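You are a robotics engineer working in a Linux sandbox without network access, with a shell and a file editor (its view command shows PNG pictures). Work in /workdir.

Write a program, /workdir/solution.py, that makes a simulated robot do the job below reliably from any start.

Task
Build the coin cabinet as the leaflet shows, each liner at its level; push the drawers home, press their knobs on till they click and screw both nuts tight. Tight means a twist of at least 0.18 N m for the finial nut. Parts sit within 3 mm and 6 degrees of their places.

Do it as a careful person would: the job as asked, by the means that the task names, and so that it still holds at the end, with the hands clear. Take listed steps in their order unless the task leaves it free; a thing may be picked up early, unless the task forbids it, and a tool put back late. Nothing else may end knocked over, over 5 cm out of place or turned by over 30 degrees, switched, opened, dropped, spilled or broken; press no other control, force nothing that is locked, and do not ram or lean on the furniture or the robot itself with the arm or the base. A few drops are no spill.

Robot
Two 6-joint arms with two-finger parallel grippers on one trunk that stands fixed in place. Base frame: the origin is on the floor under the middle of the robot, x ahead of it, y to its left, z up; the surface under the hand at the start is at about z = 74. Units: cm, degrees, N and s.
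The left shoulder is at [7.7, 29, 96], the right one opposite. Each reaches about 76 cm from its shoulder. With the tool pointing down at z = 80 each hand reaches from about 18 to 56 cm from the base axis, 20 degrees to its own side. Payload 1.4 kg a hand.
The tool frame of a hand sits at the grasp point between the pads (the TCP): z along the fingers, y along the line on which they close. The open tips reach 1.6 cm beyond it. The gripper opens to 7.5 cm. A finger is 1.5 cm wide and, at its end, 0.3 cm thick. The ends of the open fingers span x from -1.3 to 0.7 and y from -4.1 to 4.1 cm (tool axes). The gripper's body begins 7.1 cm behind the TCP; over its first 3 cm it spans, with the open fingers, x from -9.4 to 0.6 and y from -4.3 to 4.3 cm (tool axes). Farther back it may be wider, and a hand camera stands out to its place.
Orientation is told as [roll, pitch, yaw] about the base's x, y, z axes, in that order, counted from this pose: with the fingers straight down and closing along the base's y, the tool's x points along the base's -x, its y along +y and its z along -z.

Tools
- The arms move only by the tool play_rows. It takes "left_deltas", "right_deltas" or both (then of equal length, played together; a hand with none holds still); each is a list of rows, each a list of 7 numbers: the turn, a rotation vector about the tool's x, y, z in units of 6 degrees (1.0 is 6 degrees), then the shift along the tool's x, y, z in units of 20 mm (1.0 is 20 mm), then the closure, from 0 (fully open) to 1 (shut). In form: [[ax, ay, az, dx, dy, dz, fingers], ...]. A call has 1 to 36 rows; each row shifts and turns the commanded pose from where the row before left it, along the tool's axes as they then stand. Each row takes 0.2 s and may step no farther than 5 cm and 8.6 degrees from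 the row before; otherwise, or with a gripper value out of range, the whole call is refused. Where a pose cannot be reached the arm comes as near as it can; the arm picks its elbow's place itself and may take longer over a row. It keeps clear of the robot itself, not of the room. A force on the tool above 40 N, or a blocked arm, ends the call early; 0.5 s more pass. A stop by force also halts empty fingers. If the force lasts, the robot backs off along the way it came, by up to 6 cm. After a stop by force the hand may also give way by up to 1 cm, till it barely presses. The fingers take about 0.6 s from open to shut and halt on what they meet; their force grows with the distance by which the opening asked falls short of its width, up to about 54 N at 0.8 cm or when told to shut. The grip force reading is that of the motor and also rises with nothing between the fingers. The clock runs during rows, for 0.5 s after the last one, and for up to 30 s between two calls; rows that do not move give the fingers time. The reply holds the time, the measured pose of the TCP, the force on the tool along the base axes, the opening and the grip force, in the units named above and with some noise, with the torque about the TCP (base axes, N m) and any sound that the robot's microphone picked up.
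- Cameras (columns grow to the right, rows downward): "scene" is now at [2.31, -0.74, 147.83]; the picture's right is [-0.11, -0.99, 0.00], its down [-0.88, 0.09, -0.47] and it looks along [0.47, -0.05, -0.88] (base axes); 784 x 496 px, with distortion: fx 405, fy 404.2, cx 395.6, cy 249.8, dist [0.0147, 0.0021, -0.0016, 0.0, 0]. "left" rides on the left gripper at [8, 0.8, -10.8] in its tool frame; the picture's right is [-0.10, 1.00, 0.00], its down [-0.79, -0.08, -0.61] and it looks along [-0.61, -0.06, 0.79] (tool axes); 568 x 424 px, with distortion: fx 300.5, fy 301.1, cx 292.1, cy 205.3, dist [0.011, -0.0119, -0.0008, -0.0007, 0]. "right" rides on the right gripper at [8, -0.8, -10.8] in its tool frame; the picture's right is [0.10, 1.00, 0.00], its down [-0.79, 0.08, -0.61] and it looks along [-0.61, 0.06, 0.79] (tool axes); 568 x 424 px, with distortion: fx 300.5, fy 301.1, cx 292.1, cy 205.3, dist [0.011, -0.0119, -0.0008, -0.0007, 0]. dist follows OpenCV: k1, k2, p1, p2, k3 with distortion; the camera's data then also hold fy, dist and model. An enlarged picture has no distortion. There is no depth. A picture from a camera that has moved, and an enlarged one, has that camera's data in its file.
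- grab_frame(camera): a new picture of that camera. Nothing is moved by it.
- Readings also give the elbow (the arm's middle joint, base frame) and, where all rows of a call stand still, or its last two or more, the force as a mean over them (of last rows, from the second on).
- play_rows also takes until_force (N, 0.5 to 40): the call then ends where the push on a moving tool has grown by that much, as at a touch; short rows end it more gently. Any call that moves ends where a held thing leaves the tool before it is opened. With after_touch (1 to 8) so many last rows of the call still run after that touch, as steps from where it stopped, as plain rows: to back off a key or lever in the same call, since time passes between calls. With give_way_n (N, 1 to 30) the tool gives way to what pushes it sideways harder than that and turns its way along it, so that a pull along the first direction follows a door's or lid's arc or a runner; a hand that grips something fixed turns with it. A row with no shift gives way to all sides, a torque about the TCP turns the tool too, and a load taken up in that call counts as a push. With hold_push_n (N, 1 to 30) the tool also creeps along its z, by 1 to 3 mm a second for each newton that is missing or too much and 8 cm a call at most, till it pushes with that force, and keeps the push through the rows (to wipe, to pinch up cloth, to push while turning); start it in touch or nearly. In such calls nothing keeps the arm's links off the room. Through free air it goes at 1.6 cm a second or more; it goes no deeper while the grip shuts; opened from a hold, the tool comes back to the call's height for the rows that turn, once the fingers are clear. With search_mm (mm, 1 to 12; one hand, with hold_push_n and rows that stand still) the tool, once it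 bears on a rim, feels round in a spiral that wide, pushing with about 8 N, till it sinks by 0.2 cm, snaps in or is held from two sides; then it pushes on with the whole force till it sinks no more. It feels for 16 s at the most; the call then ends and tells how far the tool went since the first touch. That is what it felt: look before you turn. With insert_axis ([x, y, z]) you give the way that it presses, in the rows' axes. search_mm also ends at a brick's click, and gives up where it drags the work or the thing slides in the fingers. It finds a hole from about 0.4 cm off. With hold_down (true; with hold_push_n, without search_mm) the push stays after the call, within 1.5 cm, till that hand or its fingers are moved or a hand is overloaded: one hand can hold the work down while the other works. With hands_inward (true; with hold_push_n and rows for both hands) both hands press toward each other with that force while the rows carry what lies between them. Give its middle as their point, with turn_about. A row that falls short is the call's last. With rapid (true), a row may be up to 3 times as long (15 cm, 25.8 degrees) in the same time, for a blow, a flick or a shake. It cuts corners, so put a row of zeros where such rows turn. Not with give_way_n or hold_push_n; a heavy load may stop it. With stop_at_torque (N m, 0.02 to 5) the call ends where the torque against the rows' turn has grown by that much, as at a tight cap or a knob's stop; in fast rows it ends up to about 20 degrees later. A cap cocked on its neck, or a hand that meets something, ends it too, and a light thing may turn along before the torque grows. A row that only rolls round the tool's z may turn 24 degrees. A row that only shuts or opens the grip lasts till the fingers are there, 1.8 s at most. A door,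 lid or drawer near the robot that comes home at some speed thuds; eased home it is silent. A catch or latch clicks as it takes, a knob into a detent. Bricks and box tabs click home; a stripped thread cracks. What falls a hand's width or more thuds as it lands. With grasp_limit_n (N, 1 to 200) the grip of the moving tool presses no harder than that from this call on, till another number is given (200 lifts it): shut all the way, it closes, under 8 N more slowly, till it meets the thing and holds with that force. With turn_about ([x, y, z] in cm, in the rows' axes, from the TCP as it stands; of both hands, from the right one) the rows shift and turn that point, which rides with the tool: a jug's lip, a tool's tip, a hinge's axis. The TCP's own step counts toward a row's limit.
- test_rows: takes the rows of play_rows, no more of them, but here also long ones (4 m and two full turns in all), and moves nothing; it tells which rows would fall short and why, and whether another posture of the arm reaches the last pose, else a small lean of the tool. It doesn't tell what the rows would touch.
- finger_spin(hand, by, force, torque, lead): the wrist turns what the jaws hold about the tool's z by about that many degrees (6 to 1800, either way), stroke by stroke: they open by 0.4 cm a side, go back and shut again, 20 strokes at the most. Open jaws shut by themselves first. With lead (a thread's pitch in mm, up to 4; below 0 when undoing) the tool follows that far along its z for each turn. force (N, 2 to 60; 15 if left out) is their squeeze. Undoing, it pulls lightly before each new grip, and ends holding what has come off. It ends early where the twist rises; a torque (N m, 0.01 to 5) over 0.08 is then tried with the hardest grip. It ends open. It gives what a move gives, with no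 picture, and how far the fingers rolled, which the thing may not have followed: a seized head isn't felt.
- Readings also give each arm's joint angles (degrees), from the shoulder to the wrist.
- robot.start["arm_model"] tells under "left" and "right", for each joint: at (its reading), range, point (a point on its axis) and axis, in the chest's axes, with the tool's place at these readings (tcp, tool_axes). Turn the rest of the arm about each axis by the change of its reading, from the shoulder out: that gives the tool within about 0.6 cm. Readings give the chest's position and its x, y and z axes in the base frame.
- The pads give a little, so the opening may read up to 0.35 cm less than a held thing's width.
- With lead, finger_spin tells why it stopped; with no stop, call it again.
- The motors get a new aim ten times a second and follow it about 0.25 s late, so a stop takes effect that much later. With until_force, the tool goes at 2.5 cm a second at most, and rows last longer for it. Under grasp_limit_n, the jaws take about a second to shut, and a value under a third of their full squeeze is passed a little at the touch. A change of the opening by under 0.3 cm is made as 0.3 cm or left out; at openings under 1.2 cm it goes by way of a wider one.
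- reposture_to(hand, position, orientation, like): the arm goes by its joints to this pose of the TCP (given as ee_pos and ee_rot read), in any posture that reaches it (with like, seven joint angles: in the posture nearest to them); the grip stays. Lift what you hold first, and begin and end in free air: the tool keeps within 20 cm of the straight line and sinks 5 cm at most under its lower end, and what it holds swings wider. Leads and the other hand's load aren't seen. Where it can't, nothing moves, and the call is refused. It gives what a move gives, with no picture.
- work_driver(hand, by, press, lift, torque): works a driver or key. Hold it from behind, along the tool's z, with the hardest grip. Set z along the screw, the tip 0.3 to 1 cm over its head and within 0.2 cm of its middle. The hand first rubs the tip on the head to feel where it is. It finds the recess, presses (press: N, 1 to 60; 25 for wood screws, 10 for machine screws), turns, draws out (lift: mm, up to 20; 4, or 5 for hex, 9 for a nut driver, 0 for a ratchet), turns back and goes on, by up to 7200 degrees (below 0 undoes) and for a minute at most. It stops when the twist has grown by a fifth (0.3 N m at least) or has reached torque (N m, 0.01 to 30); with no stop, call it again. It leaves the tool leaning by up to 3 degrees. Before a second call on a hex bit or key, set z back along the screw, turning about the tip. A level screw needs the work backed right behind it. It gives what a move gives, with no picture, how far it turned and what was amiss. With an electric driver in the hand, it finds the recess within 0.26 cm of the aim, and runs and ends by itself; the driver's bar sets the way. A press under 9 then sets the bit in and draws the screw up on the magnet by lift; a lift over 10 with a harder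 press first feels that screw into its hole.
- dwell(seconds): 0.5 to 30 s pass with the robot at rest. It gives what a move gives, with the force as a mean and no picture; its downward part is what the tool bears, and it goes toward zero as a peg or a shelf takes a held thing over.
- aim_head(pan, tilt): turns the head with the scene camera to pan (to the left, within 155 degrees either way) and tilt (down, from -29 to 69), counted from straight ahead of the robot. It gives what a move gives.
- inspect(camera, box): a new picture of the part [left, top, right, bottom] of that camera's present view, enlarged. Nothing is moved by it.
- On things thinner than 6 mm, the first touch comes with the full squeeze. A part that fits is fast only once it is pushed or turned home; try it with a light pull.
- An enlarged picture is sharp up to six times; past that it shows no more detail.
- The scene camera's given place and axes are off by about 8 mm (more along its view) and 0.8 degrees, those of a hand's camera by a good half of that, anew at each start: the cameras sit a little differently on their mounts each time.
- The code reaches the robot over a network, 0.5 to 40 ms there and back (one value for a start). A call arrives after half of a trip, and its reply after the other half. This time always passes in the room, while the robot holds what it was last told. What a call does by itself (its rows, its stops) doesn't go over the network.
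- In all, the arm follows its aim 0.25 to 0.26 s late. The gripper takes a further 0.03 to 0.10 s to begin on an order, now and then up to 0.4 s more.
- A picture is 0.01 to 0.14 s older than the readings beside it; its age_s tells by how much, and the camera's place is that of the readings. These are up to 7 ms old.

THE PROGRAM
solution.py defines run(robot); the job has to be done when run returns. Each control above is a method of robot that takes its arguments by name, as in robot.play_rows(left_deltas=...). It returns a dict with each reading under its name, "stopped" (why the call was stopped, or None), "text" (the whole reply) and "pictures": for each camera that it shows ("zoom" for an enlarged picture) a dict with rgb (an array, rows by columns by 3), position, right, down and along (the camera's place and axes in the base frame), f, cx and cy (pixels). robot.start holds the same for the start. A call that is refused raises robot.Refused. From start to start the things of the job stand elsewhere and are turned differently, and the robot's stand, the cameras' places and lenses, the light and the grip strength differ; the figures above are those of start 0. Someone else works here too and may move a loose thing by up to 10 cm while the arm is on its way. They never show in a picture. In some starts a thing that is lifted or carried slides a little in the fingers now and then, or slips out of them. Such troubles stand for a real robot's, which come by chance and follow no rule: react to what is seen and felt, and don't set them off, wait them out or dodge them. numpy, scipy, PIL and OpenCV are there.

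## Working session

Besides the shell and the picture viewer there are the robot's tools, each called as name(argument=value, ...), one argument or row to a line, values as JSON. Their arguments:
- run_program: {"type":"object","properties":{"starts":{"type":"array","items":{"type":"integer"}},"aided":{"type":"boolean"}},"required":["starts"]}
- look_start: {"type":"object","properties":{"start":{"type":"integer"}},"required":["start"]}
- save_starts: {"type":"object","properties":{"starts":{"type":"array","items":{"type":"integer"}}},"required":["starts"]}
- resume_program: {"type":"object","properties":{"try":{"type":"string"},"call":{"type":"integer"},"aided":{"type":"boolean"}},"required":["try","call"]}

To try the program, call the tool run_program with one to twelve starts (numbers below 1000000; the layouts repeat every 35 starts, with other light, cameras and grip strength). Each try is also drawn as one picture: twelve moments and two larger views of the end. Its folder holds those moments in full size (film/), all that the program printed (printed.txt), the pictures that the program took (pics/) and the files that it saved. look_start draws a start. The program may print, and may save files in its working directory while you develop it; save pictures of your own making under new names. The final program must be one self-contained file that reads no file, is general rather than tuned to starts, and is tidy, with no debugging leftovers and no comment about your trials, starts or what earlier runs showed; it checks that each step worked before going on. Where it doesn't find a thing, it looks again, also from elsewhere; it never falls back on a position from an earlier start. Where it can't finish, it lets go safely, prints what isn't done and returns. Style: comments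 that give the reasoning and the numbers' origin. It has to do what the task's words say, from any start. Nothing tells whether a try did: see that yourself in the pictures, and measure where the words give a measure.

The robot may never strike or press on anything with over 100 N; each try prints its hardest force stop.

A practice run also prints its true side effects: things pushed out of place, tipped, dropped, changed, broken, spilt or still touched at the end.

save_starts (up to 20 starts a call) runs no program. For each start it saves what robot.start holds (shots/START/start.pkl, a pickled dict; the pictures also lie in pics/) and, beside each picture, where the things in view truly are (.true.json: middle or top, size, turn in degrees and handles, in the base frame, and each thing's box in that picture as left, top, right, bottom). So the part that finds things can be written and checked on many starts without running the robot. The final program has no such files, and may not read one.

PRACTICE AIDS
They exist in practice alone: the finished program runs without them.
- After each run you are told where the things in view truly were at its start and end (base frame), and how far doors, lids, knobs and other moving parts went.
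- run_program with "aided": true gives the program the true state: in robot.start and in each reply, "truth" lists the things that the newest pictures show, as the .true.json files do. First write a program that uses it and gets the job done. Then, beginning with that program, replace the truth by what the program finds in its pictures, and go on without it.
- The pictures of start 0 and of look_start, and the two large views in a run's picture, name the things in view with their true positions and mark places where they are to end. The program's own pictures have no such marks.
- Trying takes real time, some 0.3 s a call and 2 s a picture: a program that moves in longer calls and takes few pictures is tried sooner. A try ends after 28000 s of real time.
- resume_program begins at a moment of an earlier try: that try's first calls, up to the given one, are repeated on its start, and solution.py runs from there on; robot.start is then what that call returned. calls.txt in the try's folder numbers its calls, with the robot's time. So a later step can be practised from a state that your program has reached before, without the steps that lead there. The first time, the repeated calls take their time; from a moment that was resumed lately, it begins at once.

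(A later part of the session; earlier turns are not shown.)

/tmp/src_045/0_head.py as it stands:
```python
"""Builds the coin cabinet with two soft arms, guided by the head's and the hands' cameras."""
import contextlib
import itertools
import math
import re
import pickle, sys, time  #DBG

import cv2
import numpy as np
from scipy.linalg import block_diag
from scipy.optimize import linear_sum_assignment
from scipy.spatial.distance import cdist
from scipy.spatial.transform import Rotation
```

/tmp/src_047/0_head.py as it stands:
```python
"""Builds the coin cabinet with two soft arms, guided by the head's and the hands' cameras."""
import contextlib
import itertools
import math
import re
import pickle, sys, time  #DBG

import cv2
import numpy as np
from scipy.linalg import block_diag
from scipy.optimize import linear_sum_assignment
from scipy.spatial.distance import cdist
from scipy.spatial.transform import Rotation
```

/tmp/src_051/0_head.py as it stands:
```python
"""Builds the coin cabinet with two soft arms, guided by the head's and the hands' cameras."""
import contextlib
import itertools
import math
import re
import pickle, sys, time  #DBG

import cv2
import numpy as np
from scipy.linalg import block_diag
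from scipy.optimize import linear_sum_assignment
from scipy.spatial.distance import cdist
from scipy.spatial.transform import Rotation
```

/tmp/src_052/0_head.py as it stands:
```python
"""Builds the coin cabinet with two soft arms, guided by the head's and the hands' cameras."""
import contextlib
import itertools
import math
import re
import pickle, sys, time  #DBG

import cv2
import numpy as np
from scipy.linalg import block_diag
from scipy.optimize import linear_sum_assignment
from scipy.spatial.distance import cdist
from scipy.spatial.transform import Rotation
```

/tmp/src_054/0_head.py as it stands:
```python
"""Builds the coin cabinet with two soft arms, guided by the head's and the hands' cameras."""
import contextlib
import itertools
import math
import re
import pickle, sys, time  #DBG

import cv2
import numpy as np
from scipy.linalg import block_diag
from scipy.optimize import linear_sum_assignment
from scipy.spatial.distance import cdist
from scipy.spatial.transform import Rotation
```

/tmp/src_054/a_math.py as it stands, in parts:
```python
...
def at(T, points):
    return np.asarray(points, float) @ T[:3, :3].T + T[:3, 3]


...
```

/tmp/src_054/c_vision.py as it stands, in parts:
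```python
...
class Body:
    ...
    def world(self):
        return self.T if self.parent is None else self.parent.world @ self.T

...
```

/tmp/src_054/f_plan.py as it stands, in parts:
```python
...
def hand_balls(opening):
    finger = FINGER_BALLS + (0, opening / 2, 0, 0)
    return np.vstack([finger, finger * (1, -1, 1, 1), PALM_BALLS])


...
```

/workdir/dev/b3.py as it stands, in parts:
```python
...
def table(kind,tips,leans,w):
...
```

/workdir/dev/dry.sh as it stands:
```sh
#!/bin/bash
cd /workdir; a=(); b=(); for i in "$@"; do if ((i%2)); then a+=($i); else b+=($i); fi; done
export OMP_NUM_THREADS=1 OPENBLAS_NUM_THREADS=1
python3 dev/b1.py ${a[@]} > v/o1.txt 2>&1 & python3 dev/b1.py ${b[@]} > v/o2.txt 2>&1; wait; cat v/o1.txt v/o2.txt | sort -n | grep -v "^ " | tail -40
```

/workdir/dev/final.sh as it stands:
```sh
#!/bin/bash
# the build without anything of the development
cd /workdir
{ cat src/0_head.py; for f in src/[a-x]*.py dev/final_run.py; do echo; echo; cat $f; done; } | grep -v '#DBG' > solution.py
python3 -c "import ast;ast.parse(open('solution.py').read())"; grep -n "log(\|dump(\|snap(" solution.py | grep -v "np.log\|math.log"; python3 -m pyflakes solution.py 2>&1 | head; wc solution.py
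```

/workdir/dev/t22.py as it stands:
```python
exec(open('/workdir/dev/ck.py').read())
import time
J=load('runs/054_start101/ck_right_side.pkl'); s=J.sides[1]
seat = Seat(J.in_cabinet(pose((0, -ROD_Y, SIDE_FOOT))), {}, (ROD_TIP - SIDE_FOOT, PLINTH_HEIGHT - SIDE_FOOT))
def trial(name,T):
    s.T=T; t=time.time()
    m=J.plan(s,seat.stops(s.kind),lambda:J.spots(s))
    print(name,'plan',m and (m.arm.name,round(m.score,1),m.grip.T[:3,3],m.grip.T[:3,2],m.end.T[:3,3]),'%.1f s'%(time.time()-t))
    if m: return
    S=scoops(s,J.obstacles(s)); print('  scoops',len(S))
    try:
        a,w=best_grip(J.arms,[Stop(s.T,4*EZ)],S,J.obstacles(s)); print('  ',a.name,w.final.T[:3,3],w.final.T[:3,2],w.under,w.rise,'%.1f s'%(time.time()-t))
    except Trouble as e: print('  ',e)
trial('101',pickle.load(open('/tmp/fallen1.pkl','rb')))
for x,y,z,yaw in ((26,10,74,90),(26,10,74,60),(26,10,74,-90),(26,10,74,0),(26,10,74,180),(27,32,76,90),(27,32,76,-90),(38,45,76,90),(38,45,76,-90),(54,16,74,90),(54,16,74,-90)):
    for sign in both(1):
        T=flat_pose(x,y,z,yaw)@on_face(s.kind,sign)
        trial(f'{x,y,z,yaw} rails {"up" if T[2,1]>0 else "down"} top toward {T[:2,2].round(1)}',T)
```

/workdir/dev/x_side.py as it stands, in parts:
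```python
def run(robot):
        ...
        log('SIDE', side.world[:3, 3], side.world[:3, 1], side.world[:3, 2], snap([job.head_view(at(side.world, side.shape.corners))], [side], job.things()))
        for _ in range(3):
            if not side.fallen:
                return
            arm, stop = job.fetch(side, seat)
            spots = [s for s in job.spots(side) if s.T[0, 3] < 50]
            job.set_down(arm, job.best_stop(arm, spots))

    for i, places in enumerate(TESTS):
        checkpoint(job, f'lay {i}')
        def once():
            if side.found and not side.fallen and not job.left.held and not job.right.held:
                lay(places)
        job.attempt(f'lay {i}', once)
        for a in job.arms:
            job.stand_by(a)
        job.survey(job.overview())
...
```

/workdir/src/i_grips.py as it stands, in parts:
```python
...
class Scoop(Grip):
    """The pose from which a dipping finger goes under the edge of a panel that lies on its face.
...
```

```bash
cd /workdir && dev/pa <<'E'
@@ i_
<<<<
    up, found = np.eye(3)[k] * np.sign(panel.world[2, k]), []
====
    up, found = np.eye(3)[k] * np.sign(panel.world[2, k]), []
    balls = hand_balls((hi - lo)[k] + 2 * Scoop.SPARE)
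>>>>
<<<<
            # The fingers have to point downward once the panel stands.
            if final.T[2, 2] < -0.45:
====
            # Once the panel stands, the fingers have to point downward and the hand has to clear the table.
            if final.T[2, 2] < -0.45 and (at(final.T, balls[:, :3])[:, 2] - balls[:, 3]).min() > lo[2] + 1:
>>>>
<<<<
    balls = hand_balls((hi - lo)[k] + 2 * Scoop.SPARE)
    T = panel.world @
====
    T = panel.world @
>>>>
E
grep -n "def scoops" -A22 src/i_grips*; python3 dev/t22.py 2>&1 | cut -c1-170 | head -90
```

```text
121:def scoops(panel, bodies):
122-    """The ways under the panel's top edge, or its upright ones, for which its rails or other things hold it high enough."""
123-    lo, hi = panel.shape.lo[0], panel.shape.hi[0]
124-    k = (hi - lo).argmin()
125-    up, found = np.eye(3)[k] * np.sign(panel.world[2, k]), []
126-    balls = hand_balls((hi - lo)[k] + 2 * Scoop.SPARE)
127-    for inward, share, depth in itertools.product((-EZ, *both(np.cross(up, EZ))), np.linspace(-0.7, 0.7, 7), (0.6, 1.1, 1.7)):
128-        corner = (lo + hi) / 2 + (share * np.cross(up, inward) - inward - up) * (hi - lo) / 2
129-        for final in pinches([corner + depth * inward + up * (hi - lo) / 2], up, (-30, -15, 0, 15, 30), (hi - lo)[k],
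130-                             0.5 * abs(share), inward, depth > 1 and inward[2] < 0):
131-            # Once the panel stands, the fingers have to point downward and the hand has to clear the table.
132-            if final.T[2, 2] < -0.45 and (at(final.T, balls[:, :3])[:, 2] - balls[:, 3]).min() > lo[2] + 1:
133-                found += [Scoop(final, corner, inward, up, abs(inward @ (hi - lo)), depth, dip) for dip in (18, 26, 36)]
134-    T = panel.world @ np.array([shifted(s.T, s.under) for s in found])
135-    lifted = Body('lifted', panel.shape, panel.world @ pose(0.1 * up))
136-    return [s for s, room in zip(found, clearance(placed(balls, T), balls[:, 3], [lifted, *bodies])) if room > -0.05]
137-
138-
139-def hooks(kind):
140-    """Grips that reach forward over the top edge of an upright panel, to pull it along by."""
141-    lo, hi = SHAPES[kind].bounds
142-    grips = []
143-    for y, tilt, lean, roll, facing in itertools.product(
101 plan None 0.8 s
  scoops 87
GRIP left -3.355629364444101 [ 1.46 -1.44 13.19] z [-0.5   0.51 -0.7 ] x [-0.87 -0.29  0.4 ]
   left [ 1.46  0.   13.15] [-0.5   0.   -0.87] [-0.  -0.  -1.3] [ 0.   -5.95 -3.09] 1.1 s
(26, 10, 74, 90) rails down top toward [-1.  0.] plan None 0.7 s
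  scoops 0
   no hand reaches there
(26, 10, 74, 90) rails up top toward [1. 0.] plan ('right', np.float64(-5.2), array([-2.18,  2.45,  7.4 ]), array([ 0.5 , -0.87,  0.  ]), array([52.23,  5.61, 74.  ])) 0.
(26, 10, 74, 60) rails down top toward [-0.9  0.5] plan None 0.9 s
  scoops 0
   no hand reaches there
(26, 10, 74, 60) rails up top toward [ 0.9 -0.5] plan ('left', np.float64(-4.4), array([-2. ,  2.3,  7.4]), array([ 0., -1.,  0.]), array([59.88, 49.67, 74.  ])) 1.0 s
(26, 10, 74, -90) rails down top toward [1. 0.] plan None 0.9 s
  scoops 1
   no hand reaches there
(26, 10, 74, -90) rails up top toward [-1. -0.] plan ('left', np.float64(-4.3), array([0.5, 2.3, 7.4]), array([ 0., -1.,  0.]), array([59.88, 49.67, 74.  ])) 1.0 s
(26, 10, 74, 0) rails down top toward [0. 1.] plan None 0.8 s
  scoops 12
   no hand reaches there
(26, 10, 74, 0) rails up top toward [ 0. -1.] plan ('left', np.float64(-4.3), array([0.5, 2.3, 7.4]), array([ 0., -1.,  0.]), array([59.88, 49.67, 74.  ])) 0.9 s
(26, 10, 74, 180) rails down top toward [-0. -1.] plan None 0.9 s
  scoops 23
GRIP right -5.311566485201946 [-2.57 -1.35 13.07] z [ 0.    0.59 -0.81] x [1. 0. 0.]
   right [-2.57  0.   13.  ] [ 0.  0. -1.] [-0.  -0.  -1.3] [ 0.   -5.95 -3.09] 1.1 s
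(26, 10, 74, 180) rails up top toward [-0.  1.] plan ('right', np.float64(-10.2), array([-2. ,  2.3,  7.4]), array([ 0., -1.,  0.]), array([ 56.51, -42.46,  74.  ])) 0.9 
(27, 32, 76, 90) rails down top toward [-1.  0.] plan None 0.8 s
  scoops 0
   no hand reaches there
(27, 32, 76, 90) rails up top toward [1. 0.] plan ('left', np.float64(-4.2), array([0.5, 2.3, 7.4]), array([ 0., -1.,  0.]), array([59.88, 49.67, 74.  ])) 1.0 s
(27, 32, 76, -90) rails down top toward [1. 0.] plan None 0.8 s
  scoops 2
   no hand reaches there
(27, 32, 76, -90) rails up top toward [-1. -0.] plan ('left', np.float64(-4.2), array([0.5, 2.3, 7.4]), array([ 0., -1.,  0.]), array([59.88, 49.67, 74.  ])) 1.0 s
(38, 45, 76, 90) rails down top toward [-1.  0.] plan None 0.8 s
  scoops 0
   no hand reaches there
(38, 45, 76, 90) rails up top toward [1. 0.] plan ('left', np.float64(-4.2), array([0.5, 2.3, 7.4]), array([ 0., -1.,  0.]), array([59.88, 49.67, 74.  ])) 1.0 s
(38, 45, 76, -90) rails down top toward [1. 0.] plan None 0.8 s
  scoops 91
   no hand reaches there
(38, 45, 76, -90) rails up top toward [-1. -0.] plan ('left', np.float64(-4.6), array([0.5, 2.3, 7.4]), array([ 0., -1.,  0.]), array([59.88, 49.67, 74.  ])) 1.0 s
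(54, 16, 74, 90) rails down top toward [-1.  0.] plan None 0.9 s
  scoops 0
   no hand reaches there
(54, 16, 74, 90) rails up top toward [1. 0.] plan ('left', np.float64(-4.3), array([0.5, 2.3, 7.4]), array([ 0., -1.,  0.]), array([59.88, 49.67, 74.  ])) 1.0 s
(54, 16, 74, -90) rails down top toward [1. 0.] plan None 0.9 s
  scoops 0
   no hand reaches there
(54, 16, 74, -90) rails up top toward [-1. -0.] plan ('left', np.float64(-4.3), array([0.5, 2.3, 7.4]), array([ 0., -1.,  0.]), array([59.88, 49.67, 74.  ])) 1.0 s
```

```bash
cd /workdir && sed -i 's/    for i, places in enumerate(TESTS):/    for i, places in list(enumerate(TESTS))[1:]:/' dev/x_side.py && RESUME=runs/056_start101/ck_lay_1.pkl EXTRA=dev/x_side.py dev/mk.sh && cat dev/mk.sh && cat src/y_run.py && cat dev/final_run.py
```

```text
#!/bin/bash
# usage: [RESUME=runs/x/ck_y.pkl] [STOP=step] [SNAPS=0] mk.sh : development build
cd /workdir
{ cat src/0_head.py; echo "RESUME='${RESUME:+/workdir/$RESUME}'; STOP='$STOP'; RESTEP='$RESTEP'; SNAPS=${SNAPS:-1}"; cat dev/prelude.py; for f in src/[a-z]*.py; do echo; echo; cat $f; done; [ -n "$EXTRA" ] && cat $EXTRA; } > solution.py
python3 -c "import ast;ast.parse(open('solution.py').read())"
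def run(robot):
    job, resume = dev_job(robot)
    for name, step, needed in job.steps():
        if resume and name != resume:
            continue
        resume = None
        checkpoint(job, name)
        if name == STOP:
            return
        try:
            if not job.attempt(name, step) and needed:
                print('not done:', name)
                break
        except Exception:
            log(traceback.format_exc())
            print('failed at', name, traceback.format_exc()[-200:])
            return
    else:
        print('all done')
    checkpoint(job, 'end')
    job.finish()
def run(robot):
    job = Job(robot)
    steps = job.steps()
    for i, (name, step, needed) in enumerate(steps):
        if not job.attempt(name, step) and needed:
            print('Not done:', ', '.join(name for name, _, needed in steps[i:] if needed))
            break
    else:
        print('The cabinet is built.')
    job.finish()
```

resume_program(
  try="056_start101",
  call=319,
)

```text
start 101: the program ran to its end; ended at 668 s after 204 calls; force stops 0; side effects: none; picture: runs/057_start101/film.png
truly, at the start (base frame, cm): cabinet plinth middle [49.1, 8.5, 82.0], turned 176.0 degrees; cabinet side middle [52.9, 45.6, 80.8], turned 180.0 degrees; cabinet side middle [52.9, 27.6, 80.8], turned 180.0 degrees; cabinet back middle [58.3, 36.6, 80.5], turned -90.0 degrees; coin drawer middle [31.9, 44.2, 75.9], turned -90.0 degrees; dime liner middle [42.1, -9.7, 75.7], turned -90.0 degrees; coin drawer middle [31.9, 29.2, 75.9], turned -90.0 degrees; cent liner middle [31.3, -9.7, 75.7], turned -90.0 degrees; coin drawer middle [44.3, 44.2, 75.9], turned -90.0 degrees; nickel liner middle [42.1, -22.7, 75.7], turned -90.0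 degrees; coin drawer middle [44.3, 29.2, 75.9], turned -90.0 degrees; quarter liner middle [31.3, -22.7, 75.7], turned -90.0 degrees; cabinet top middle [54.3, -12.3, 76.8], turned -90.0 degrees; name board middle [58.7, -29.0, 76.8], turned -90.0 degrees; drawer knob middle [29.5, -32.7, 76.1], turned -90.0 degrees; drawer knob middle [34.7, -32.7, 76.1], turned -90.0 degrees
truly, at the end (base frame, cm): cabinet plinth middle [40.3, 9.3, 82.0], turned -101.0 degrees; cabinet side middle [41.6, 15.5, 81.4], turned -101.0 degrees; cabinet side middle [25.4, 8.5, 80.0], turned 0.0 degrees; cabinet back middle [58.0, 36.1, 80.5], turned -92.0 degrees; coin drawer middle [31.9, 44.3, 75.9], turned -92.0 degrees; dime liner middle [42.1, -9.7, 75.7], turned -90.0 degrees; coin drawer middle [31.4, 29.4, 75.9], turned -92.0 degrees; cent liner middle [31.3, -9.7, 75.7], turned -90.0 degrees; coin drawer middle [44.2, 44.1, 75.9], turned -91.0 degrees; nickel liner middle [42.1, -22.7, 75.7], turned -90.0 degrees; coin drawer middle [45.8, 29.5, 75.9], turned -86.0 degrees; quarter liner middle [31.3, -22.7, 75.7], turned -90.0 degrees; cabinet top middle [54.3, -12.3, 76.8], turned -90.0 degrees; name board middle [58.7, -29.0, 76.8], turned -90.0 degrees; drawer knob middle [29.5, -32.7, 76.1], turned -90.0 degrees; drawer knob middle [34.7, -32.7, 76.1], turned -90.0 degrees
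stand 1 True
stand 2 True
```

```bash
cd /workdir && (dev/dry.sh 1 2 2>&1 | tail -20); dev/final.sh; grep -c "" solution.py; cat dev/sum.sh; head -5 runs/054_start93/calls.txt | cut -c1-300
```

```text
The knob 1 is pressed on as far as it goes, but no click was heard.
The knob 1 is pressed on as far as it goes, but no click was heard.
The knob 2 is pressed on as far as it goes, but no click was heard.
The knob 2 is pressed on as far as it goes, but no click was heard.
The knob 3 is pressed on as far as it goes, but no click was heard.
The knob 3 is pressed on as far as it goes, but no click was heard.
The knob 4 is pressed on as far as it goes, but no click was heard.
The knob 4 is pressed on as far as it goes, but no click was heard.
1 [49. -1.] L:l0.5 R:r0.3 B:l0.9 G:r0.4'' D:l0.9 R:r3.7>l0.1 D:l0.5 B:r3.8>l0.2 D:l0.3 O:r3.8>l0.1 D:l0.4 K:r0.5' K:r0.6 K:r2.1 K:r2.6 T:r0.2 N:r0.5 span234 N:r0.5 span150 B:r0.6 27s
2 [34. 14.] L:l2.3 R:l0.2' B:l0.3' G:l0.1 D:l4.5>l1.1 R:l0.2' D:l0.5 B:l0.2 D:l0.5 aside l1.1 O:r4.7>l0.2 D:l0.3 K:l2.0 K:r0.7 K:r0.9' K:r1.1 T:l0.2 N:r0.5 span234 N:l0.5 span234 B:r0.8 29s
720:# Colours as log(red / green), log(blue / green) and log(green), less those of the table top,
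python3.13: No module named pyflakes
  3270  22201 173723 solution.py
3270
#!/bin/bash
# usage: sum.sh [batch] : one line per start plus its troubles
cd /workdir; b=${1:-$(ls runs | sort | tail -1 | cut -c1-3)}
for d in $(ls -d runs/${b}_* | sort -t t -k3 -n); do
  echo "${d#runs/}: $(tail -1 $d/printed.txt | cut -c1-60) | $(grep CHECKPOINT $d/dbg.txt | tail -1 | cut -d' ' -f3-)"
  grep -n "^TROUBLE\|Error" $d/dbg.txt | sed 's/TROUBLE //; s/(the readings.*//; s/the force on the tool passed its limit/force/' | cut -c1-${W:-130} | awk -F: '{k=$0; sub(/^[0-9]*:/,"",k); if(k==p){n++}else{if(n)print "     +"n; n=0; print "   "$0}; p=k} END{if(n)print "     +"n}'
done
1 2.9 s play_rows
2 5.0 s play_rows
3 5.0 s grab_frame
4 6.1 s aim_head
5 6.1 s grab_frame
```

```bash
cd /workdir && for b in 051 052 054; do echo $b $(ls -d runs/${b}_* | sed 's/.*start//' | sort -n | awk '{printf "%s(%d) ", $1, $1%35}'); done; dev/mk.sh; rm -rf /tmp/src_058; cp -r src /tmp/src_058; df -h /workdir | tail -1; du -sh runs
```

```text
051 42(7) 43(8) 44(9) 45(10) 46(11) 47(12) 48(13) 49(14) 50(15) 51(16) 52(17) 53(18)
052 54(19) 55(20) 56(21) 57(22) 59(24) 60(25) 62(27) 63(28) 65(30) 66(31) 69(34) 70(0)
054 71(1) 74(4) 75(5) 79(9) 80(10) 83(13) 91(21) 93(23) 100(30) 101(31) 104(34) 105(0)
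/dev/vda        252G   30G   52G  37% /
28G	runs
```

run_program(
  starts=[72,73,76,89,90,92,94,96,97,99,102,103],
)

```text
start 72: the program ran to its end; ended at 2571 s after 2378 calls; force stops 0; side effects: none; picture: runs/058_start72/film.png
truly, at the start (base frame, cm): cabinet plinth middle [39.9, 14.0, 82.0], turned -93.0 degrees; cabinet side middle [43.2, 51.0, 80.8], turned -180.0 degrees; cabinet side middle [43.2, 33.0, 80.8], turned -180.0 degrees; cabinet back middle [48.7, 42.0, 80.5], turned -90.0 degrees; coin drawer middle [22.3, 49.5, 75.9], turned -90.0 degrees; dime liner middle [32.1, -4.7, 75.7], turned -90.0 degrees; coin drawer middle [22.3, 34.5, 75.9], turned -90.0 degrees; cent liner middle [21.0, -3.6, 75.7], turned 6.0 degrees; coin drawer middle [34.7, 49.5, 75.9], turned -90.0 degrees; nickel liner middle [32.1, -17.7, 75.7], turned -90.0 degrees; coin drawer middle [34.7, 34.5, 75.9], turned -90.0 degrees; quarter liner middle [21.3, -17.7, 75.7], turned -90.0 degrees; cabinet top middle [44.3, -7.3, 76.8], turned -90.0 degrees; name board middle [48.7, -24.0, 76.8], turned -90.0 degrees; drawer knob middle [19.5, -27.7, 76.1], turned -90.0 degrees; drawer knob middle [33.6, -26.0, 75.8], turned 126.0 degrees
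truly, at the end (base frame, cm): cabinet plinth middle [43.0, 13.9, 82.0], turned -99.0 degrees; cabinet side middle [44.0, 20.1, 81.4], turned -99.0 degrees; cabinet side middle [42.1, 7.7, 81.4], turned 81.0 degrees; cabinet back middle [47.7, 13.1, 81.5], turned 81.0 degrees; coin drawer middle [42.3, 14.0, 76.9], turned -99.0 degrees; coin drawer middle [42.3, 13.9, 85.5], turned -99.0 degrees; coin drawer middle [42.3, 14.0, 82.7], turned -99.0 degrees; coin drawer middle [42.3, 13.9, 79.9], turned -99.0 degrees; quarter liner middle [42.5, 13.9, 85.7], turned 81.0 degrees; cabinet top middle [44.3, -7.3, 76.8], turned -90.0 degrees; name board middle [48.7, -24.0, 76.8], turned -90.0 degrees; drawer knob middle [19.5, -27.7, 76.1], turned -90.0 degrees; drawer knob middle [25.5, 14.2, 74.9], turned 1.0 degrees; drawer knob middle [29.9, -27.7, 76.1], turned -90.0 degrees; drawer knob middle [34.4, -34.1, 74.9], turned 39.0 degrees; finial nut middle [42.0, -18.1, 75.9], turned 176.0 degrees
liner 4: the orange liner is not where or as it was
knob 1: no grip on the knob 2 suits its place
knob 1: no grip on the knob 2 suits its place
knob 1: no grip on the knob 2 suits its place
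knob 1: no grip on the knob 2 suits its place
knob 1: no grip on the knob 2 suits its place
knob 1: no grip on the knob 2 suits its place
knob 1: no grip on the knob 2 suits its place
knob 1: no grip on the knob 2 suits its place
knob 1: no grip on the knob 2 suits its place
knob 1: no grip on the knob 2 suits its place
not done: knob 1

start 73: the program ran to its end; ended at 2312 s after 1701 calls; force stops 0; side effects: none; picture: runs/058_start73/film.png
truly, at the start (base frame, cm): cabinet plinth middle [52.6, -1.6, 82.0], turned -84.0 degrees; cabinet side middle [53.2, 36.0, 80.8], turned -180.0 degrees; cabinet side middle [53.2, 18.0, 80.8], turned -180.0 degrees; cabinet back middle [58.7, 27.0, 80.5], turned -90.0 degrees; coin drawer middle [32.3, 34.5, 75.9], turned -90.0 degrees; dime liner middle [42.1, -19.7, 75.7], turned -90.0 degrees; coin drawer middle [32.3, 19.5, 75.9], turned -90.0 degrees; cent liner middle [28.0, -14.9, 75.7], turned -6.0 degrees; coin drawer middle [44.7, 34.5, 75.9], turned -90.0 degrees; nickel liner middle [42.1, -32.7, 75.7], turned -90.0 degrees; coin drawer middle [44.7, 19.5, 75.9], turned -90.0 degrees; quarter liner middle [31.3, -32.7, 75.7], turned -90.0 degrees; cabinet top middle [54.3, -22.3, 76.8], turned -90.0 degrees; name board middle [58.7, -39.0, 76.8], turned -90.0 degrees; drawer knob middle [29.5, -42.7, 76.1], turned -90.0 degrees; drawer knob middle [35.7, -40.3, 75.7], turned 171.0 degrees
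truly, at the end (base frame, cm): cabinet plinth middle [44.0, -1.6, 82.0], turned -100.0 degrees; cabinet side middle [45.1, 4.6, 81.4], turned -100.0 degrees; cabinet side middle [43.0, -7.8, 81.4], turned 80.0 degrees; coin drawer middle [43.3, -1.5, 79.9], turned -100.0 degrees; coin drawer middle [43.3, -1.4, 76.9], turned -100.0 degrees; coin drawer middle [43.3, -1.5, 85.5], turned -99.0 degrees; coin drawer middle [43.3, -1.5, 82.7], turned -100.0 degrees; cabinet top middle [44.0, -1.5, 88.6], turned -100.0 degrees; name board middle [48.7, -2.3, 89.7], turned -100.0 degrees; drawer knob middle [38.1, -0.5, 77.0], turned 80.0 degrees; drawer knob middle [38.1, -0.6, 82.8], turned 80.0 degrees; drawer knob middle [38.1, -0.6, 80.0], turned 80.0 degrees; drawer knob middle [38.1, -0.6, 85.6], turned -100.0 degrees; finial nut middle [45.1, 4.8, 89.7], turned 56.0 degrees; finial nut middle [42.9, -8.0, 89.7], turned -12.0 degrees; liner parts board middle [42.8, -29.7, 75.0], turned -90.0 degrees
knob 1: the knob 1 is not where or as it was
knob 4: the knob 4 is not where or as it was
knob 4: the knob 4 is not where or as it was
all done

start 76: the program ran to its end; ended at 2169 s after 1543 calls; force stops 0; side effects: none; picture: runs/058_start76/film.png
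truly, at the start (base frame, cm): cabinet plinth middle [51.8, 9.2, 82.0], turned -95.0 degrees; cabinet side middle [53.2, 46.0, 80.8], turned -180.0 degrees; cabinet side middle [53.2, 28.0, 80.8], turned -180.0 degrees; cabinet back middle [58.7, 37.0, 80.5], turned -90.0 degrees; coin drawer middle [32.3, 44.5, 75.9], turned -90.0 degrees; dime liner middle [41.7, -8.8, 75.7], turned -88.0 degrees; coin drawer middle [32.3, 29.5, 75.9], turned -90.0 degrees; cent liner middle [30.9, -9.2, 75.7], turned -88.0 degrees; coin drawer middle [44.7, 44.5, 75.9], turned -90.0 degrees; nickel liner middle [42.2, -21.8, 75.7], turned -88.0 degrees; coin drawer middle [44.7, 29.5, 75.9], turned -90.0 degrees; quarter liner middle [31.4, -22.2, 75.7], turned -88.0 degrees; cabinet top middle [54.0, -11.0, 76.8], turned -88.0 degrees; name board middle [59.0, -27.5, 76.8], turned -88.0 degrees; drawer knob middle [32.5, -32.0, 75.7], turned -7.0 degrees; drawer knob middle [35.1, -32.0, 76.1], turned -88.0 degrees
truly, at the end (base frame, cm): cabinet plinth middle [45.8, 9.4, 82.0], turned -100.0 degrees; cabinet side middle [46.9, 15.6, 81.4], turned -100.0 degrees; cabinet side middle [44.8, 3.3, 81.4], turned 80.0 degrees; coin drawer middle [45.1, 9.5, 79.9], turned -100.0 degrees; coin drawer middle [45.2, 9.5, 76.9], turned -100.0 degrees; coin drawer middle [45.2, 9.6, 85.5], turned -100.0 degrees; coin drawer middle [45.0, 9.6, 82.7], turned -99.0 degrees; cabinet top middle [45.8, 9.5, 88.6], turned -100.0 degrees; name board middle [50.6, 8.7, 89.7], turned -100.0 degrees; drawer knob middle [39.9, 10.6, 85.6], turned -100.0 degrees; drawer knob middle [39.9, 10.5, 80.0], turned 80.0 degrees; drawer knob middle [39.8, 10.4, 82.8], turned -99.0 degrees; drawer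 knob middle [39.9, 10.5, 77.0], turned -100.0 degrees; finial nut middle [47.0, 15.8, 89.7], turned 69.0 degrees; finial nut middle [44.7, 3.0, 89.7], turned -10.0 degrees; drawer parts board middle [43.4, 37.0, 75.6], turned -91.0 degrees
knob 4: the right arm stopped in row 19 (right hand): the held thing left the tool; the commanded pose is now the measured one
knob 4: the knob 3 is not where or as it was
all done

start 89: the program ran to its end; ended at 2218 s after 1579 calls; force stops 0; side effects: none; picture: runs/058_start89/film.png
truly, at the start (base frame, cm): cabinet plinth middle [46.3, 15.1, 82.0], turned -99.0 degrees; cabinet side middle [48.2, 51.0, 80.8], turned -180.0 degrees; cabinet side middle [48.2, 33.0, 80.8], turned -180.0 degrees; cabinet back middle [53.7, 42.0, 80.5], turned -90.0 degrees; coin drawer middle [27.3, 49.5, 75.9], turned -90.0 degrees; dime liner middle [37.1, -4.7, 75.7], turned -90.0 degrees; coin drawer middle [27.3, 34.5, 75.9], turned -90.0 degrees; cent liner middle [24.6, 1.7, 75.7], turned -148.0 degrees; coin drawer middle [39.7, 49.5, 75.9], turned -90.0 degrees; nickel liner middle [37.1, -17.7, 75.7], turned -90.0 degrees; coin drawer middle [39.7, 34.5, 75.9], turned -90.0 degrees; quarter liner middle [24.1, -17.6, 75.7], turned -54.0 degrees; cabinet top middle [49.3, -7.3, 76.8], turned -90.0 degrees; name board middle [53.7, -24.0, 76.8], turned -90.0 degrees; drawer knob middle [24.5, -27.7, 76.1], turned -90.0 degrees; drawer knob middle [29.7, -27.7, 76.1], turned -90.0 degrees
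truly, at the end (base frame, cm): cabinet plinth middle [44.4, 13.9, 82.0], turned -96.0 degrees; cabinet side middle [45.2, 20.2, 81.4], turned -96.0 degrees; cabinet side middle [43.8, 7.7, 81.4], turned 84.0 degrees; cabinet back middle [49.2, 13.4, 81.5], turned 84.0 degrees; coin drawer middle [43.8, 14.0, 79.9], turned -96.0 degrees; dime liner middle [43.9, 14.0, 77.1], turned 83.0 degrees; coin drawer middle [43.8, 14.0, 76.9], turned -97.0 degrees; cent liner middle [43.9, 14.0, 80.1], turned -96.0 degrees; coin drawer middle [43.8, 14.1, 85.5], turned -96.0 degrees; nickel liner middle [44.0, 13.9, 82.9], turned -96.0 degrees; coin drawer middle [43.8, 13.9, 82.7], turned -96.0 degrees; cabinet top middle [44.5, 14.0, 88.6], turned -96.0 degrees; name board middle [49.3, 13.5, 89.7], turned -97.0 degrees; drawer knob middle [38.5, 14.6, 77.0], turned 83.0 degrees; drawer knob middle [38.5, 14.5, 82.8], turned 84.0 degrees; drawer knob middle [38.5, 14.6, 80.0], turned 84.0 degrees
all done

start 90: the program ran to its end; ended at 527 s after 491 calls; force stops 0; side effects: none; picture: runs/058_start90/film.png
truly, at the start (base frame, cm): cabinet plinth middle [43.2, 3.9, 82.0], turned -89.0 degrees; cabinet side middle [48.2, 40.8, 80.8], turned -179.0 degrees; cabinet side middle [48.6, 22.8, 80.8], turned -179.0 degrees; cabinet back middle [53.8, 31.9, 80.5], turned -89.0 degrees; coin drawer middle [27.2, 38.8, 75.9], turned -89.0 degrees; dime liner middle [37.1, -14.7, 75.7], turned -90.0 degrees; coin drawer middle [27.6, 23.8, 75.9], turned -89.0 degrees; cent liner middle [24.0, -13.2, 75.7], turned 127.0 degrees; coin drawer middle [39.6, 39.1, 75.9], turned -89.0 degrees; nickel liner middle [37.1, -27.7, 75.7], turned -90.0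 degrees; coin drawer middle [40.0, 24.1, 75.9], turned -89.0 degrees; quarter liner middle [26.3, -27.7, 75.7], turned -90.0 degrees; cabinet top middle [49.3, -17.3, 76.8], turned -90.0 degrees; name board middle [53.7, -34.0, 76.8], turned -90.0 degrees; drawer knob middle [26.7, -35.7, 75.7], turned 32.0 degrees; drawer knob middle [50.5, -28.2, 75.7], turned -102.0 degrees
truly, at the end (base frame, cm): cabinet plinth middle [39.6, 3.8, 82.0], turned -89.0 degrees; cabinet side middle [39.4, 10.0, 81.4], turned -89.0 degrees; cabinet side middle [42.1, 23.3, 77.0], turned -163.0 degrees; cabinet back middle [53.6, 31.8, 80.5], turned -90.0 degrees; coin drawer middle [27.1, 39.1, 75.9], turned -89.0 degrees; dime liner middle [37.1, -14.7, 75.7], turned -90.0 degrees; coin drawer middle [27.3, 24.1, 75.9], turned -90.0 degrees; cent liner middle [24.0, -13.2, 75.7], turned 127.0 degrees; coin drawer middle [39.5, 39.2, 75.9], turned -89.0 degrees; nickel liner middle [37.1, -27.7, 75.7], turned -90.0 degrees; coin drawer middle [39.7, 24.2, 75.9], turned -90.0 degrees; quarter liner middle [26.3, -27.7, 75.7], turned -90.0 degrees; cabinet top middle [49.3, -17.3, 76.8], turned -90.0 degrees; name board middle [53.7, -34.0, 76.8], turned -90.0 degrees; drawer knob middle [26.7, -35.7, 75.7], turned 32.0 degrees; drawer knob middle [50.5, -28.2, 75.7], turned -102.0 degrees
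right side: the left arm stopped in row 5 (left hand): the held thing left the tool; the commanded pose is now the measured one
right side: the right side is not where or as it was
right side: the fingers missed the right side
right side: the fingers missed the right side
right side: the right side is not where or as it was
right side: the fingers missed the right side
right side: the fingers missed the right side
right side: the right side is not where or as it was
right side: the fingers missed the right side
right side: the fingers missed the right side
not done: right side

start 92: the program ran to its end; ended at 2381 s after 1710 calls; force stops 0; side effects: none; picture: runs/058_start92/film.png
truly, at the start (base frame, cm): cabinet plinth middle [47.2, -1.9, 82.0], turned -97.0 degrees; cabinet side middle [48.3, 36.1, 80.8], turned 179.0 degrees; cabinet side middle [47.9, 18.1, 80.8], turned 179.0 degrees; cabinet back middle [53.5, 27.0, 80.5], turned -91.0 degrees; coin drawer middle [27.3, 35.1, 75.9], turned -91.0 degrees; dime liner middle [37.1, -19.7, 75.7], turned -90.0 degrees; coin drawer middle [26.9, 20.1, 75.9], turned -91.0 degrees; cent liner middle [24.4, -17.6, 75.7], turned -57.0 degrees; coin drawer middle [39.7, 34.8, 75.9], turned -91.0 degrees; nickel liner middle [37.1, -32.7, 75.7], turned -90.0 degrees; coin drawer middle [39.3, 19.8, 75.9], turned -91.0 degrees; quarter liner middle [24.5, -34.2, 75.7], turned -105.0 degrees; cabinet top middle [49.3, -22.3, 76.8], turned -90.0 degrees; name board middle [53.7, -39.0, 76.8], turned -90.0 degrees; drawer knob middle [24.5, -42.7, 76.1], turned -90.0 degrees; drawer knob middle [23.8, -51.6, 74.9], turned 62.0 degrees
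truly, at the end (base frame, cm): cabinet plinth middle [45.9, -1.8, 82.0], turned -94.0 degrees; cabinet side middle [46.4, 4.5, 81.4], turned -93.0 degrees; cabinet side middle [45.6, -8.0, 81.4], turned 86.0 degrees; cabinet back middle [50.7, -2.0, 81.5], turned -94.0 degrees; coin drawer middle [45.2, -1.8, 79.9], turned -94.0 degrees; dime liner middle [45.3, -1.7, 77.1], turned -93.0 degrees; coin drawer middle [45.2, -1.7, 76.9], turned -93.0 degrees; coin drawer middle [45.3, -1.8, 85.5], turned -94.0 degrees; coin drawer middle [45.2, -1.7, 82.7], turned -93.0 degrees; cabinet top middle [45.8, -1.8, 88.6], turned -94.0 degrees; name board middle [50.6, -2.1, 89.7], turned -94.0 degrees; drawer knob middle [39.9, -1.4, 77.0], turned -93.0 degrees; drawer knob middle [40.0, -1.5, 85.6], turned 86.0 degrees; drawer knob middle [39.9, -1.4, 82.8], turned -92.0 degrees; drawer knob middle [39.9, -1.4, 80.0], turned 86.0 degrees; finial nut middle [45.5, -8.3, 89.7], turned -178.0 degrees
nut 1: the right arm stopped in row 4 (right hand): the held thing left the tool; the commanded pose is now the measured one
all done

start 94: the program ran to its end; ended at 2204 s after 1586 calls; force stops 0; side effects: none; picture: runs/058_start94/film.png
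truly, at the start (base frame, cm): cabinet plinth middle [45.0, 14.5, 82.0], turned -21.0 degrees; cabinet side middle [48.2, 51.0, 80.8], turned -180.0 degrees; cabinet side middle [48.2, 33.0, 80.8], turned -180.0 degrees; cabinet back middle [53.7, 42.0, 80.5], turned -90.0 degrees; coin drawer middle [27.3, 49.5, 75.9], turned -90.0 degrees; dime liner middle [35.9, -4.6, 75.7], turned -87.0 degrees; coin drawer middle [27.3, 34.5, 75.9], turned -90.0 degrees; cent liner middle [23.5, 1.6, 75.6], turned 41.0 degrees; coin drawer middle [39.7, 49.5, 75.9], turned -90.0 degrees; nickel liner middle [36.7, -17.6, 75.7], turned -87.0 degrees; coin drawer middle [39.7, 34.5, 75.9], turned -90.0 degrees; quarter liner middle [25.9, -18.3, 75.7], turned -87.0 degrees; cabinet top middle [48.3, -6.5, 76.8], turned -87.0 degrees; name board middle [53.7, -22.9, 76.8], turned -87.0 degrees; drawer knob middle [45.0, -24.1, 75.7], turned 92.0 degrees; drawer knob middle [29.9, -28.0, 76.1], turned -87.0 degrees
truly, at the end (base frame, cm): cabinet plinth middle [44.7, 14.1, 82.0], turned -98.0 degrees; cabinet side middle [45.6, 20.4, 81.4], turned -98.0 degrees; cabinet side middle [43.9, 7.9, 81.4], turned 82.0 degrees; coin drawer middle [44.1, 14.3, 79.9], turned -98.0 degrees; coin drawer middle [44.1, 14.3, 76.9], turned -98.0 degrees; coin drawer middle [44.1, 14.2, 85.5], turned -98.0 degrees; coin drawer middle [44.1, 14.3, 82.7], turned -98.0 degrees; cabinet top middle [44.8, 14.2, 88.6], turned -98.0 degrees; name board middle [49.5, 13.5, 89.7], turned -98.0 degrees; drawer knob middle [38.8, 15.0, 82.8], turned -98.0 degrees; drawer knob middle [38.8, 15.0, 80.0], turned 82.0 degrees; drawer knob middle [38.8, 15.0, 85.6], turned -98.0 degrees; drawer knob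 middle [38.8, 15.0, 77.0], turned -98.0 degrees; finial nut middle [45.6, 20.6, 89.7], turned -59.0 degrees; finial nut middle [43.8, 7.7, 89.7], turned 86.0 degrees; drawer parts board middle [38.4, 42.0, 75.6], turned -90.0 degrees
all done

start 96: the program ran to its end; ended at 2344 s after 1710 calls; force stops 0; side effects: none; picture: runs/058_start96/film.png
truly, at the start (base frame, cm): cabinet plinth middle [50.5, -7.2, 82.0], turned -11.0 degrees; cabinet side middle [53.2, 31.0, 80.8], turned 180.0 degrees; cabinet side middle [53.2, 13.0, 80.8], turned -180.0 degrees; cabinet back middle [58.7, 22.0, 80.5], turned -90.0 degrees; coin drawer middle [32.3, 29.5, 75.9], turned -90.0 degrees; dime liner middle [42.1, -24.7, 75.7], turned -90.0 degrees; coin drawer middle [32.3, 14.5, 75.9], turned -90.0 degrees; cent liner middle [31.3, -24.7, 75.7], turned -90.0 degrees; coin drawer middle [44.7, 29.5, 75.9], turned -90.0 degrees; nickel liner middle [42.1, -37.7, 75.7], turned -90.0 degrees; coin drawer middle [44.7, 14.5, 75.9], turned -90.0 degrees; quarter liner middle [28.1, -36.5, 75.7], turned -84.0 degrees; cabinet top middle [54.3, -27.3, 76.8], turned -90.0 degrees; name board middle [58.7, -44.0, 76.8], turned -90.0 degrees; drawer knob middle [27.8, -44.4, 75.7], turned 175.0 degrees; drawer knob middle [34.7, -47.7, 76.1], turned -90.0 degrees
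truly, at the end (base frame, cm): cabinet plinth middle [44.8, -6.4, 82.0], turned -100.0 degrees; cabinet side middle [45.9, -0.2, 81.4], turned -100.0 degrees; cabinet side middle [43.8, -12.6, 81.4], turned 80.0 degrees; coin drawer middle [44.2, -6.3, 79.9], turned -100.0 degrees; coin drawer middle [44.2, -6.3, 76.9], turned -100.0 degrees; coin drawer middle [44.1, -6.3, 85.5], turned -100.0 degrees; coin drawer middle [44.1, -6.3, 82.7], turned -100.0 degrees; cabinet top middle [44.9, -6.4, 88.6], turned -100.0 degrees; name board middle [49.6, -7.2, 89.7], turned -100.0 degrees; drawer knob middle [38.9, -5.3, 80.0], turned -100.0 degrees; drawer knob middle [38.9, -5.4, 77.0], turned -100.0 degrees; drawer knob middle [38.9, -5.4, 85.6], turned 80.0 degrees; drawer knob middle [38.9, -5.4, 82.8], turned -100.0 degrees; finial nut middle [45.9, 0.0, 89.7], turned -158.0 degrees; finial nut middle [43.7, -12.8, 89.7], turned -17.0 degrees; liner parts board middle [42.8, -34.9, 75.0], turned -91.0 degrees
knob 2: the knob 4 is not where or as it was
knob 3: the fingers missed the knob 1
knob 4: the knob 1 is not where or as it was
all done

start 97: the program ran to its end; ended at 2343 s after 1655 calls; force stops 0; side effects: none; picture: runs/058_start97/film.png
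truly, at the start (base frame, cm): cabinet plinth middle [43.6, 9.3, 82.0], turned -113.0 degrees; cabinet side middle [48.2, 46.0, 80.8], turned -180.0 degrees; cabinet side middle [48.2, 28.0, 80.8], turned -180.0 degrees; cabinet back middle [53.7, 37.0, 80.5], turned -90.0 degrees; coin drawer middle [27.3, 44.5, 75.9], turned -90.0 degrees; dime liner middle [37.1, -9.7, 75.7], turned -90.0 degrees; coin drawer middle [27.3, 29.5, 75.9], turned -90.0 degrees; cent liner middle [26.3, -9.7, 75.7], turned -90.0 degrees; coin drawer middle [39.7, 44.5, 75.9], turned -90.0 degrees; nickel liner middle [37.1, -22.7, 75.7], turned -90.0 degrees; coin drawer middle [39.7, 29.5, 75.9], turned -90.0 degrees; quarter liner middle [26.3, -22.7, 75.7], turned -90.0 degrees; cabinet top middle [49.3, -12.3, 76.8], turned -90.0 degrees; name board middle [53.7, -29.0, 76.8], turned -90.0 degrees; drawer knob middle [24.5, -32.7, 76.1], turned -90.0 degrees; drawer knob middle [29.7, -32.7, 76.1], turned -90.0 degrees
truly, at the end (base frame, cm): cabinet plinth middle [43.8, 8.7, 82.0], turned -100.0 degrees; cabinet side middle [44.9, 14.9, 81.4], turned -100.0 degrees; cabinet side middle [42.8, 2.6, 81.4], turned 80.0 degrees; cabinet back middle [48.6, 7.9, 81.5], turned 80.0 degrees; coin drawer middle [43.2, 8.9, 79.9], turned -100.0 degrees; dime liner middle [43.3, 9.0, 77.1], turned -100.0 degrees; coin drawer middle [43.2, 8.9, 76.9], turned -100.0 degrees; cent liner middle [43.4, 8.9, 80.1], turned 80.0 degrees; coin drawer middle [43.2, 8.8, 85.5], turned -100.0 degrees; nickel liner middle [43.4, 8.9, 82.9], turned -100.0 degrees; coin drawer middle [43.2, 8.9, 82.7], turned -100.0 degrees; cabinet top middle [43.8, 8.8, 88.6], turned -100.0 degrees; name board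 middle [48.6, 8.1, 89.7], turned -100.0 degrees; drawer knob middle [38.0, 9.8, 77.0], turned -100.0 degrees; drawer knob middle [38.0, 9.8, 80.0], turned 80.0 degrees; drawer knob middle [37.9, 9.7, 85.6], turned -100.0 degrees
knob 2: the knob 4 is not where or as it was
all done

start 99: the program ran to its end; ended at 2411 s after 1710 calls; force stops 0; side effects: none; picture: runs/058_start99/film.png
truly, at the start (base frame, cm): cabinet plinth middle [58.3, 10.4, 82.0], turned -95.0 degrees; cabinet side middle [58.2, 46.0, 80.8], turned -180.0 degrees; cabinet side middle [58.2, 28.0, 80.8], turned -180.0 degrees; cabinet back middle [63.7, 37.0, 80.5], turned -90.0 degrees; coin drawer middle [37.3, 44.5, 75.9], turned -90.0 degrees; dime liner middle [47.1, -9.7, 75.7], turned -90.0 degrees; coin drawer middle [37.3, 29.5, 75.9], turned -90.0 degrees; cent liner middle [34.5, -5.4, 75.7], turned 56.0 degrees; coin drawer middle [49.7, 44.5, 75.9], turned -90.0 degrees; nickel liner middle [47.1, -22.7, 75.7], turned -90.0 degrees; coin drawer middle [49.7, 29.5, 75.9], turned -90.0 degrees; quarter liner middle [34.3, -23.8, 75.7], turned 42.0 degrees; cabinet top middle [59.3, -12.3, 76.8], turned -90.0 degrees; name board middle [63.7, -29.0, 76.8], turned -90.0 degrees; drawer knob middle [34.5, -32.7, 76.1], turned -90.0 degrees; drawer knob middle [39.7, -32.7, 76.1], turned -90.0 degrees
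truly, at the end (base frame, cm): cabinet plinth middle [44.5, 9.1, 82.0], turned -99.0 degrees; cabinet side middle [45.6, 15.3, 81.4], turned -99.0 degrees; cabinet side middle [43.6, 3.0, 81.4], turned 81.0 degrees; cabinet back middle [49.3, 8.4, 81.5], turned 81.0 degrees; coin drawer middle [43.9, 9.2, 79.9], turned -99.0 degrees; dime liner middle [44.1, 9.2, 77.1], turned -99.0 degrees; coin drawer middle [43.9, 9.2, 76.9], turned -99.0 degrees; cent liner middle [44.0, 9.2, 80.1], turned -99.0 degrees; coin drawer middle [43.9, 9.3, 85.5], turned -99.0 degrees; nickel liner middle [44.1, 9.3, 82.9], turned -99.0 degrees; coin drawer middle [43.9, 9.3, 82.7], turned -99.0 degrees; cabinet top middle [44.4, 9.1, 88.6], turned -99.0 degrees; name board middle [49.2, 8.4, 89.7], turned -99.0 degrees; drawer knob middle [38.6, 10.1, 77.0], turned 81.0 degrees; drawer knob middle [38.6, 10.1, 80.0], turned 81.0 degrees; drawer knob middle [38.6, 10.2, 82.8], turned -99.0 degrees
knob 3: the knob 1 is not where or as it was
all done

start 102: the program ran to its end; ended at 427 s after 440 calls; force stops 0; side effects: none; picture: runs/058_start102/film.png
truly, at the start (base frame, cm): cabinet plinth middle [45.6, 4.1, 82.0], turned -75.0 degrees; cabinet side middle [48.2, 41.0, 80.8], turned -180.0 degrees; cabinet side middle [48.2, 23.0, 80.8], turned -180.0 degrees; cabinet back middle [53.7, 32.0, 80.5], turned -90.0 degrees; coin drawer middle [27.3, 39.5, 75.9], turned -90.0 degrees; dime liner middle [37.1, -14.7, 75.7], turned -90.0 degrees; coin drawer middle [27.3, 24.5, 75.9], turned -90.0 degrees; cent liner middle [24.0, -11.0, 75.7], turned -118.0 degrees; coin drawer middle [39.7, 39.5, 75.9], turned -90.0 degrees; nickel liner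 middle [37.1, -27.7, 75.7], turned -90.0 degrees; coin drawer middle [39.7, 24.5, 75.9], turned -90.0 degrees; quarter liner middle [26.3, -27.7, 75.7], turned -90.0 degrees; cabinet top middle [49.3, -17.3, 76.8], turned -90.0 degrees; name board middle [53.7, -34.0, 76.8], turned -90.0 degrees; drawer knob middle [24.5, -37.7, 76.1], turned -90.0 degrees; drawer knob middle [32.4, -35.4, 75.7], turned 115.0 degrees
truly, at the end (base frame, cm): cabinet plinth middle [39.8, 3.7, 82.0], turned -89.0 degrees; cabinet side middle [39.7, 9.9, 81.4], turned -89.0 degrees; cabinet side middle [39.9, -2.5, 81.4], turned 91.0 degrees; cabinet back middle [23.1, 6.3, 74.2], turned -108.0 degrees; coin drawer middle [25.8, 39.7, 75.9], turned -90.0 degrees; dime liner middle [37.1, -14.7, 75.7], turned -90.0 degrees; coin drawer middle [25.7, 24.7, 75.9], turned -90.0 degrees; cent liner middle [24.0, -11.0, 75.7], turned -118.0 degrees; coin drawer middle [38.2, 39.6, 75.9], turned -90.0 degrees; nickel liner middle [37.1, -27.7, 75.7], turned -90.0 degrees; coin drawer middle [38.1, 24.6, 75.9], turned -90.0 degrees; quarter liner middle [26.3, -27.7, 75.7], turned -90.0 degrees; cabinet top middle [49.3, -17.3, 76.8], turned -90.0 degrees; name board middle [53.7, -34.0, 76.8], turned -90.0 degrees; drawer knob middle [24.5, -37.7, 76.1], turned -90.0 degrees; drawer knob middle [32.4, -35.4, 75.7], turned 115.0 degrees
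back: the back is not seen in its place
back: no hand reaches there
back: no hand reaches there
back: no hand reaches there
back: no hand reaches there
back: no hand reaches there
back: no hand reaches there
back: no hand reaches there
back: no hand reaches there
back: no hand reaches there
not done: back

start 103: the program ran to its end; ended at 2646 s after 1959 calls; force stops 0; side effects: none; picture: runs/058_start103/film.png
truly, at the start (base frame, cm): cabinet plinth middle [54.2, -4.9, 82.0], turned -156.0 degrees; cabinet side middle [58.2, 31.0, 80.8], turned -180.0 degrees; cabinet side middle [58.2, 13.0, 80.8], turned -180.0 degrees; cabinet back middle [63.7, 22.0, 80.5], turned -90.0 degrees; coin drawer middle [37.3, 29.5, 75.9], turned -90.0 degrees; dime liner middle [47.1, -24.7, 75.7], turned -90.0 degrees; coin drawer middle [37.3, 14.5, 75.9], turned -90.0 degrees; cent liner middle [36.3, -24.7, 75.7], turned -90.0 degrees; coin drawer middle [49.7, 29.5, 75.9], turned -90.0 degrees; nickel liner middle [47.1, -37.7, 75.7], turned -90.0 degrees; coin drawer middle [49.7, 14.5, 75.9], turned -90.0 degrees; quarter liner middle [36.3, -37.7, 75.7], turned -90.0 degrees; cabinet top middle [59.3, -27.3, 76.8], turned -90.0 degrees; name board middle [63.7, -44.0, 76.8], turned -90.0 degrees; drawer knob middle [46.7, -45.3, 75.7], turned 51.0 degrees; drawer knob middle [38.8, -45.3, 75.7], turned 39.0 degrees
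truly, at the end (base frame, cm): cabinet plinth middle [45.1, -6.7, 82.0], turned -98.0 degrees; cabinet side middle [46.0, -0.5, 81.4], turned -98.0 degrees; cabinet side middle [44.2, -12.9, 81.4], turned 81.0 degrees; coin drawer middle [44.4, -6.6, 79.9], turned -99.0 degrees; coin drawer middle [44.4, -6.6, 76.9], turned -98.0 degrees; coin drawer middle [44.5, -6.6, 85.5], turned -98.0 degrees; coin drawer middle [44.4, -6.6, 82.7], turned -98.0 degrees; cabinet top middle [45.2, -6.7, 88.6], turned -99.0 degrees; name board middle [49.9, -7.4, 89.7], turned -98.0 degrees; drawer knob middle [39.1, -5.8, 77.0], turned 82.0 degrees; drawer knob middle [39.1, -5.8, 80.0], turned 81.0 degrees; drawer knob middle [39.1, -5.8, 82.8], turned -98.0 degrees; drawer knob middle [39.2, -5.8, 85.6], turned 82.0 degrees; finial nut middle [44.1, -13.1, 89.7], turned 149.0 degrees; finial nut middle [46.0, -0.2, 89.7], turned 139.0 degrees; liner parts board middle [47.6, -35.0, 75.0], turned -89.0 degrees
knob 3: the knob 1 is not where or as it was
knob 3: the knob 2 or its place is not seen
all done
```

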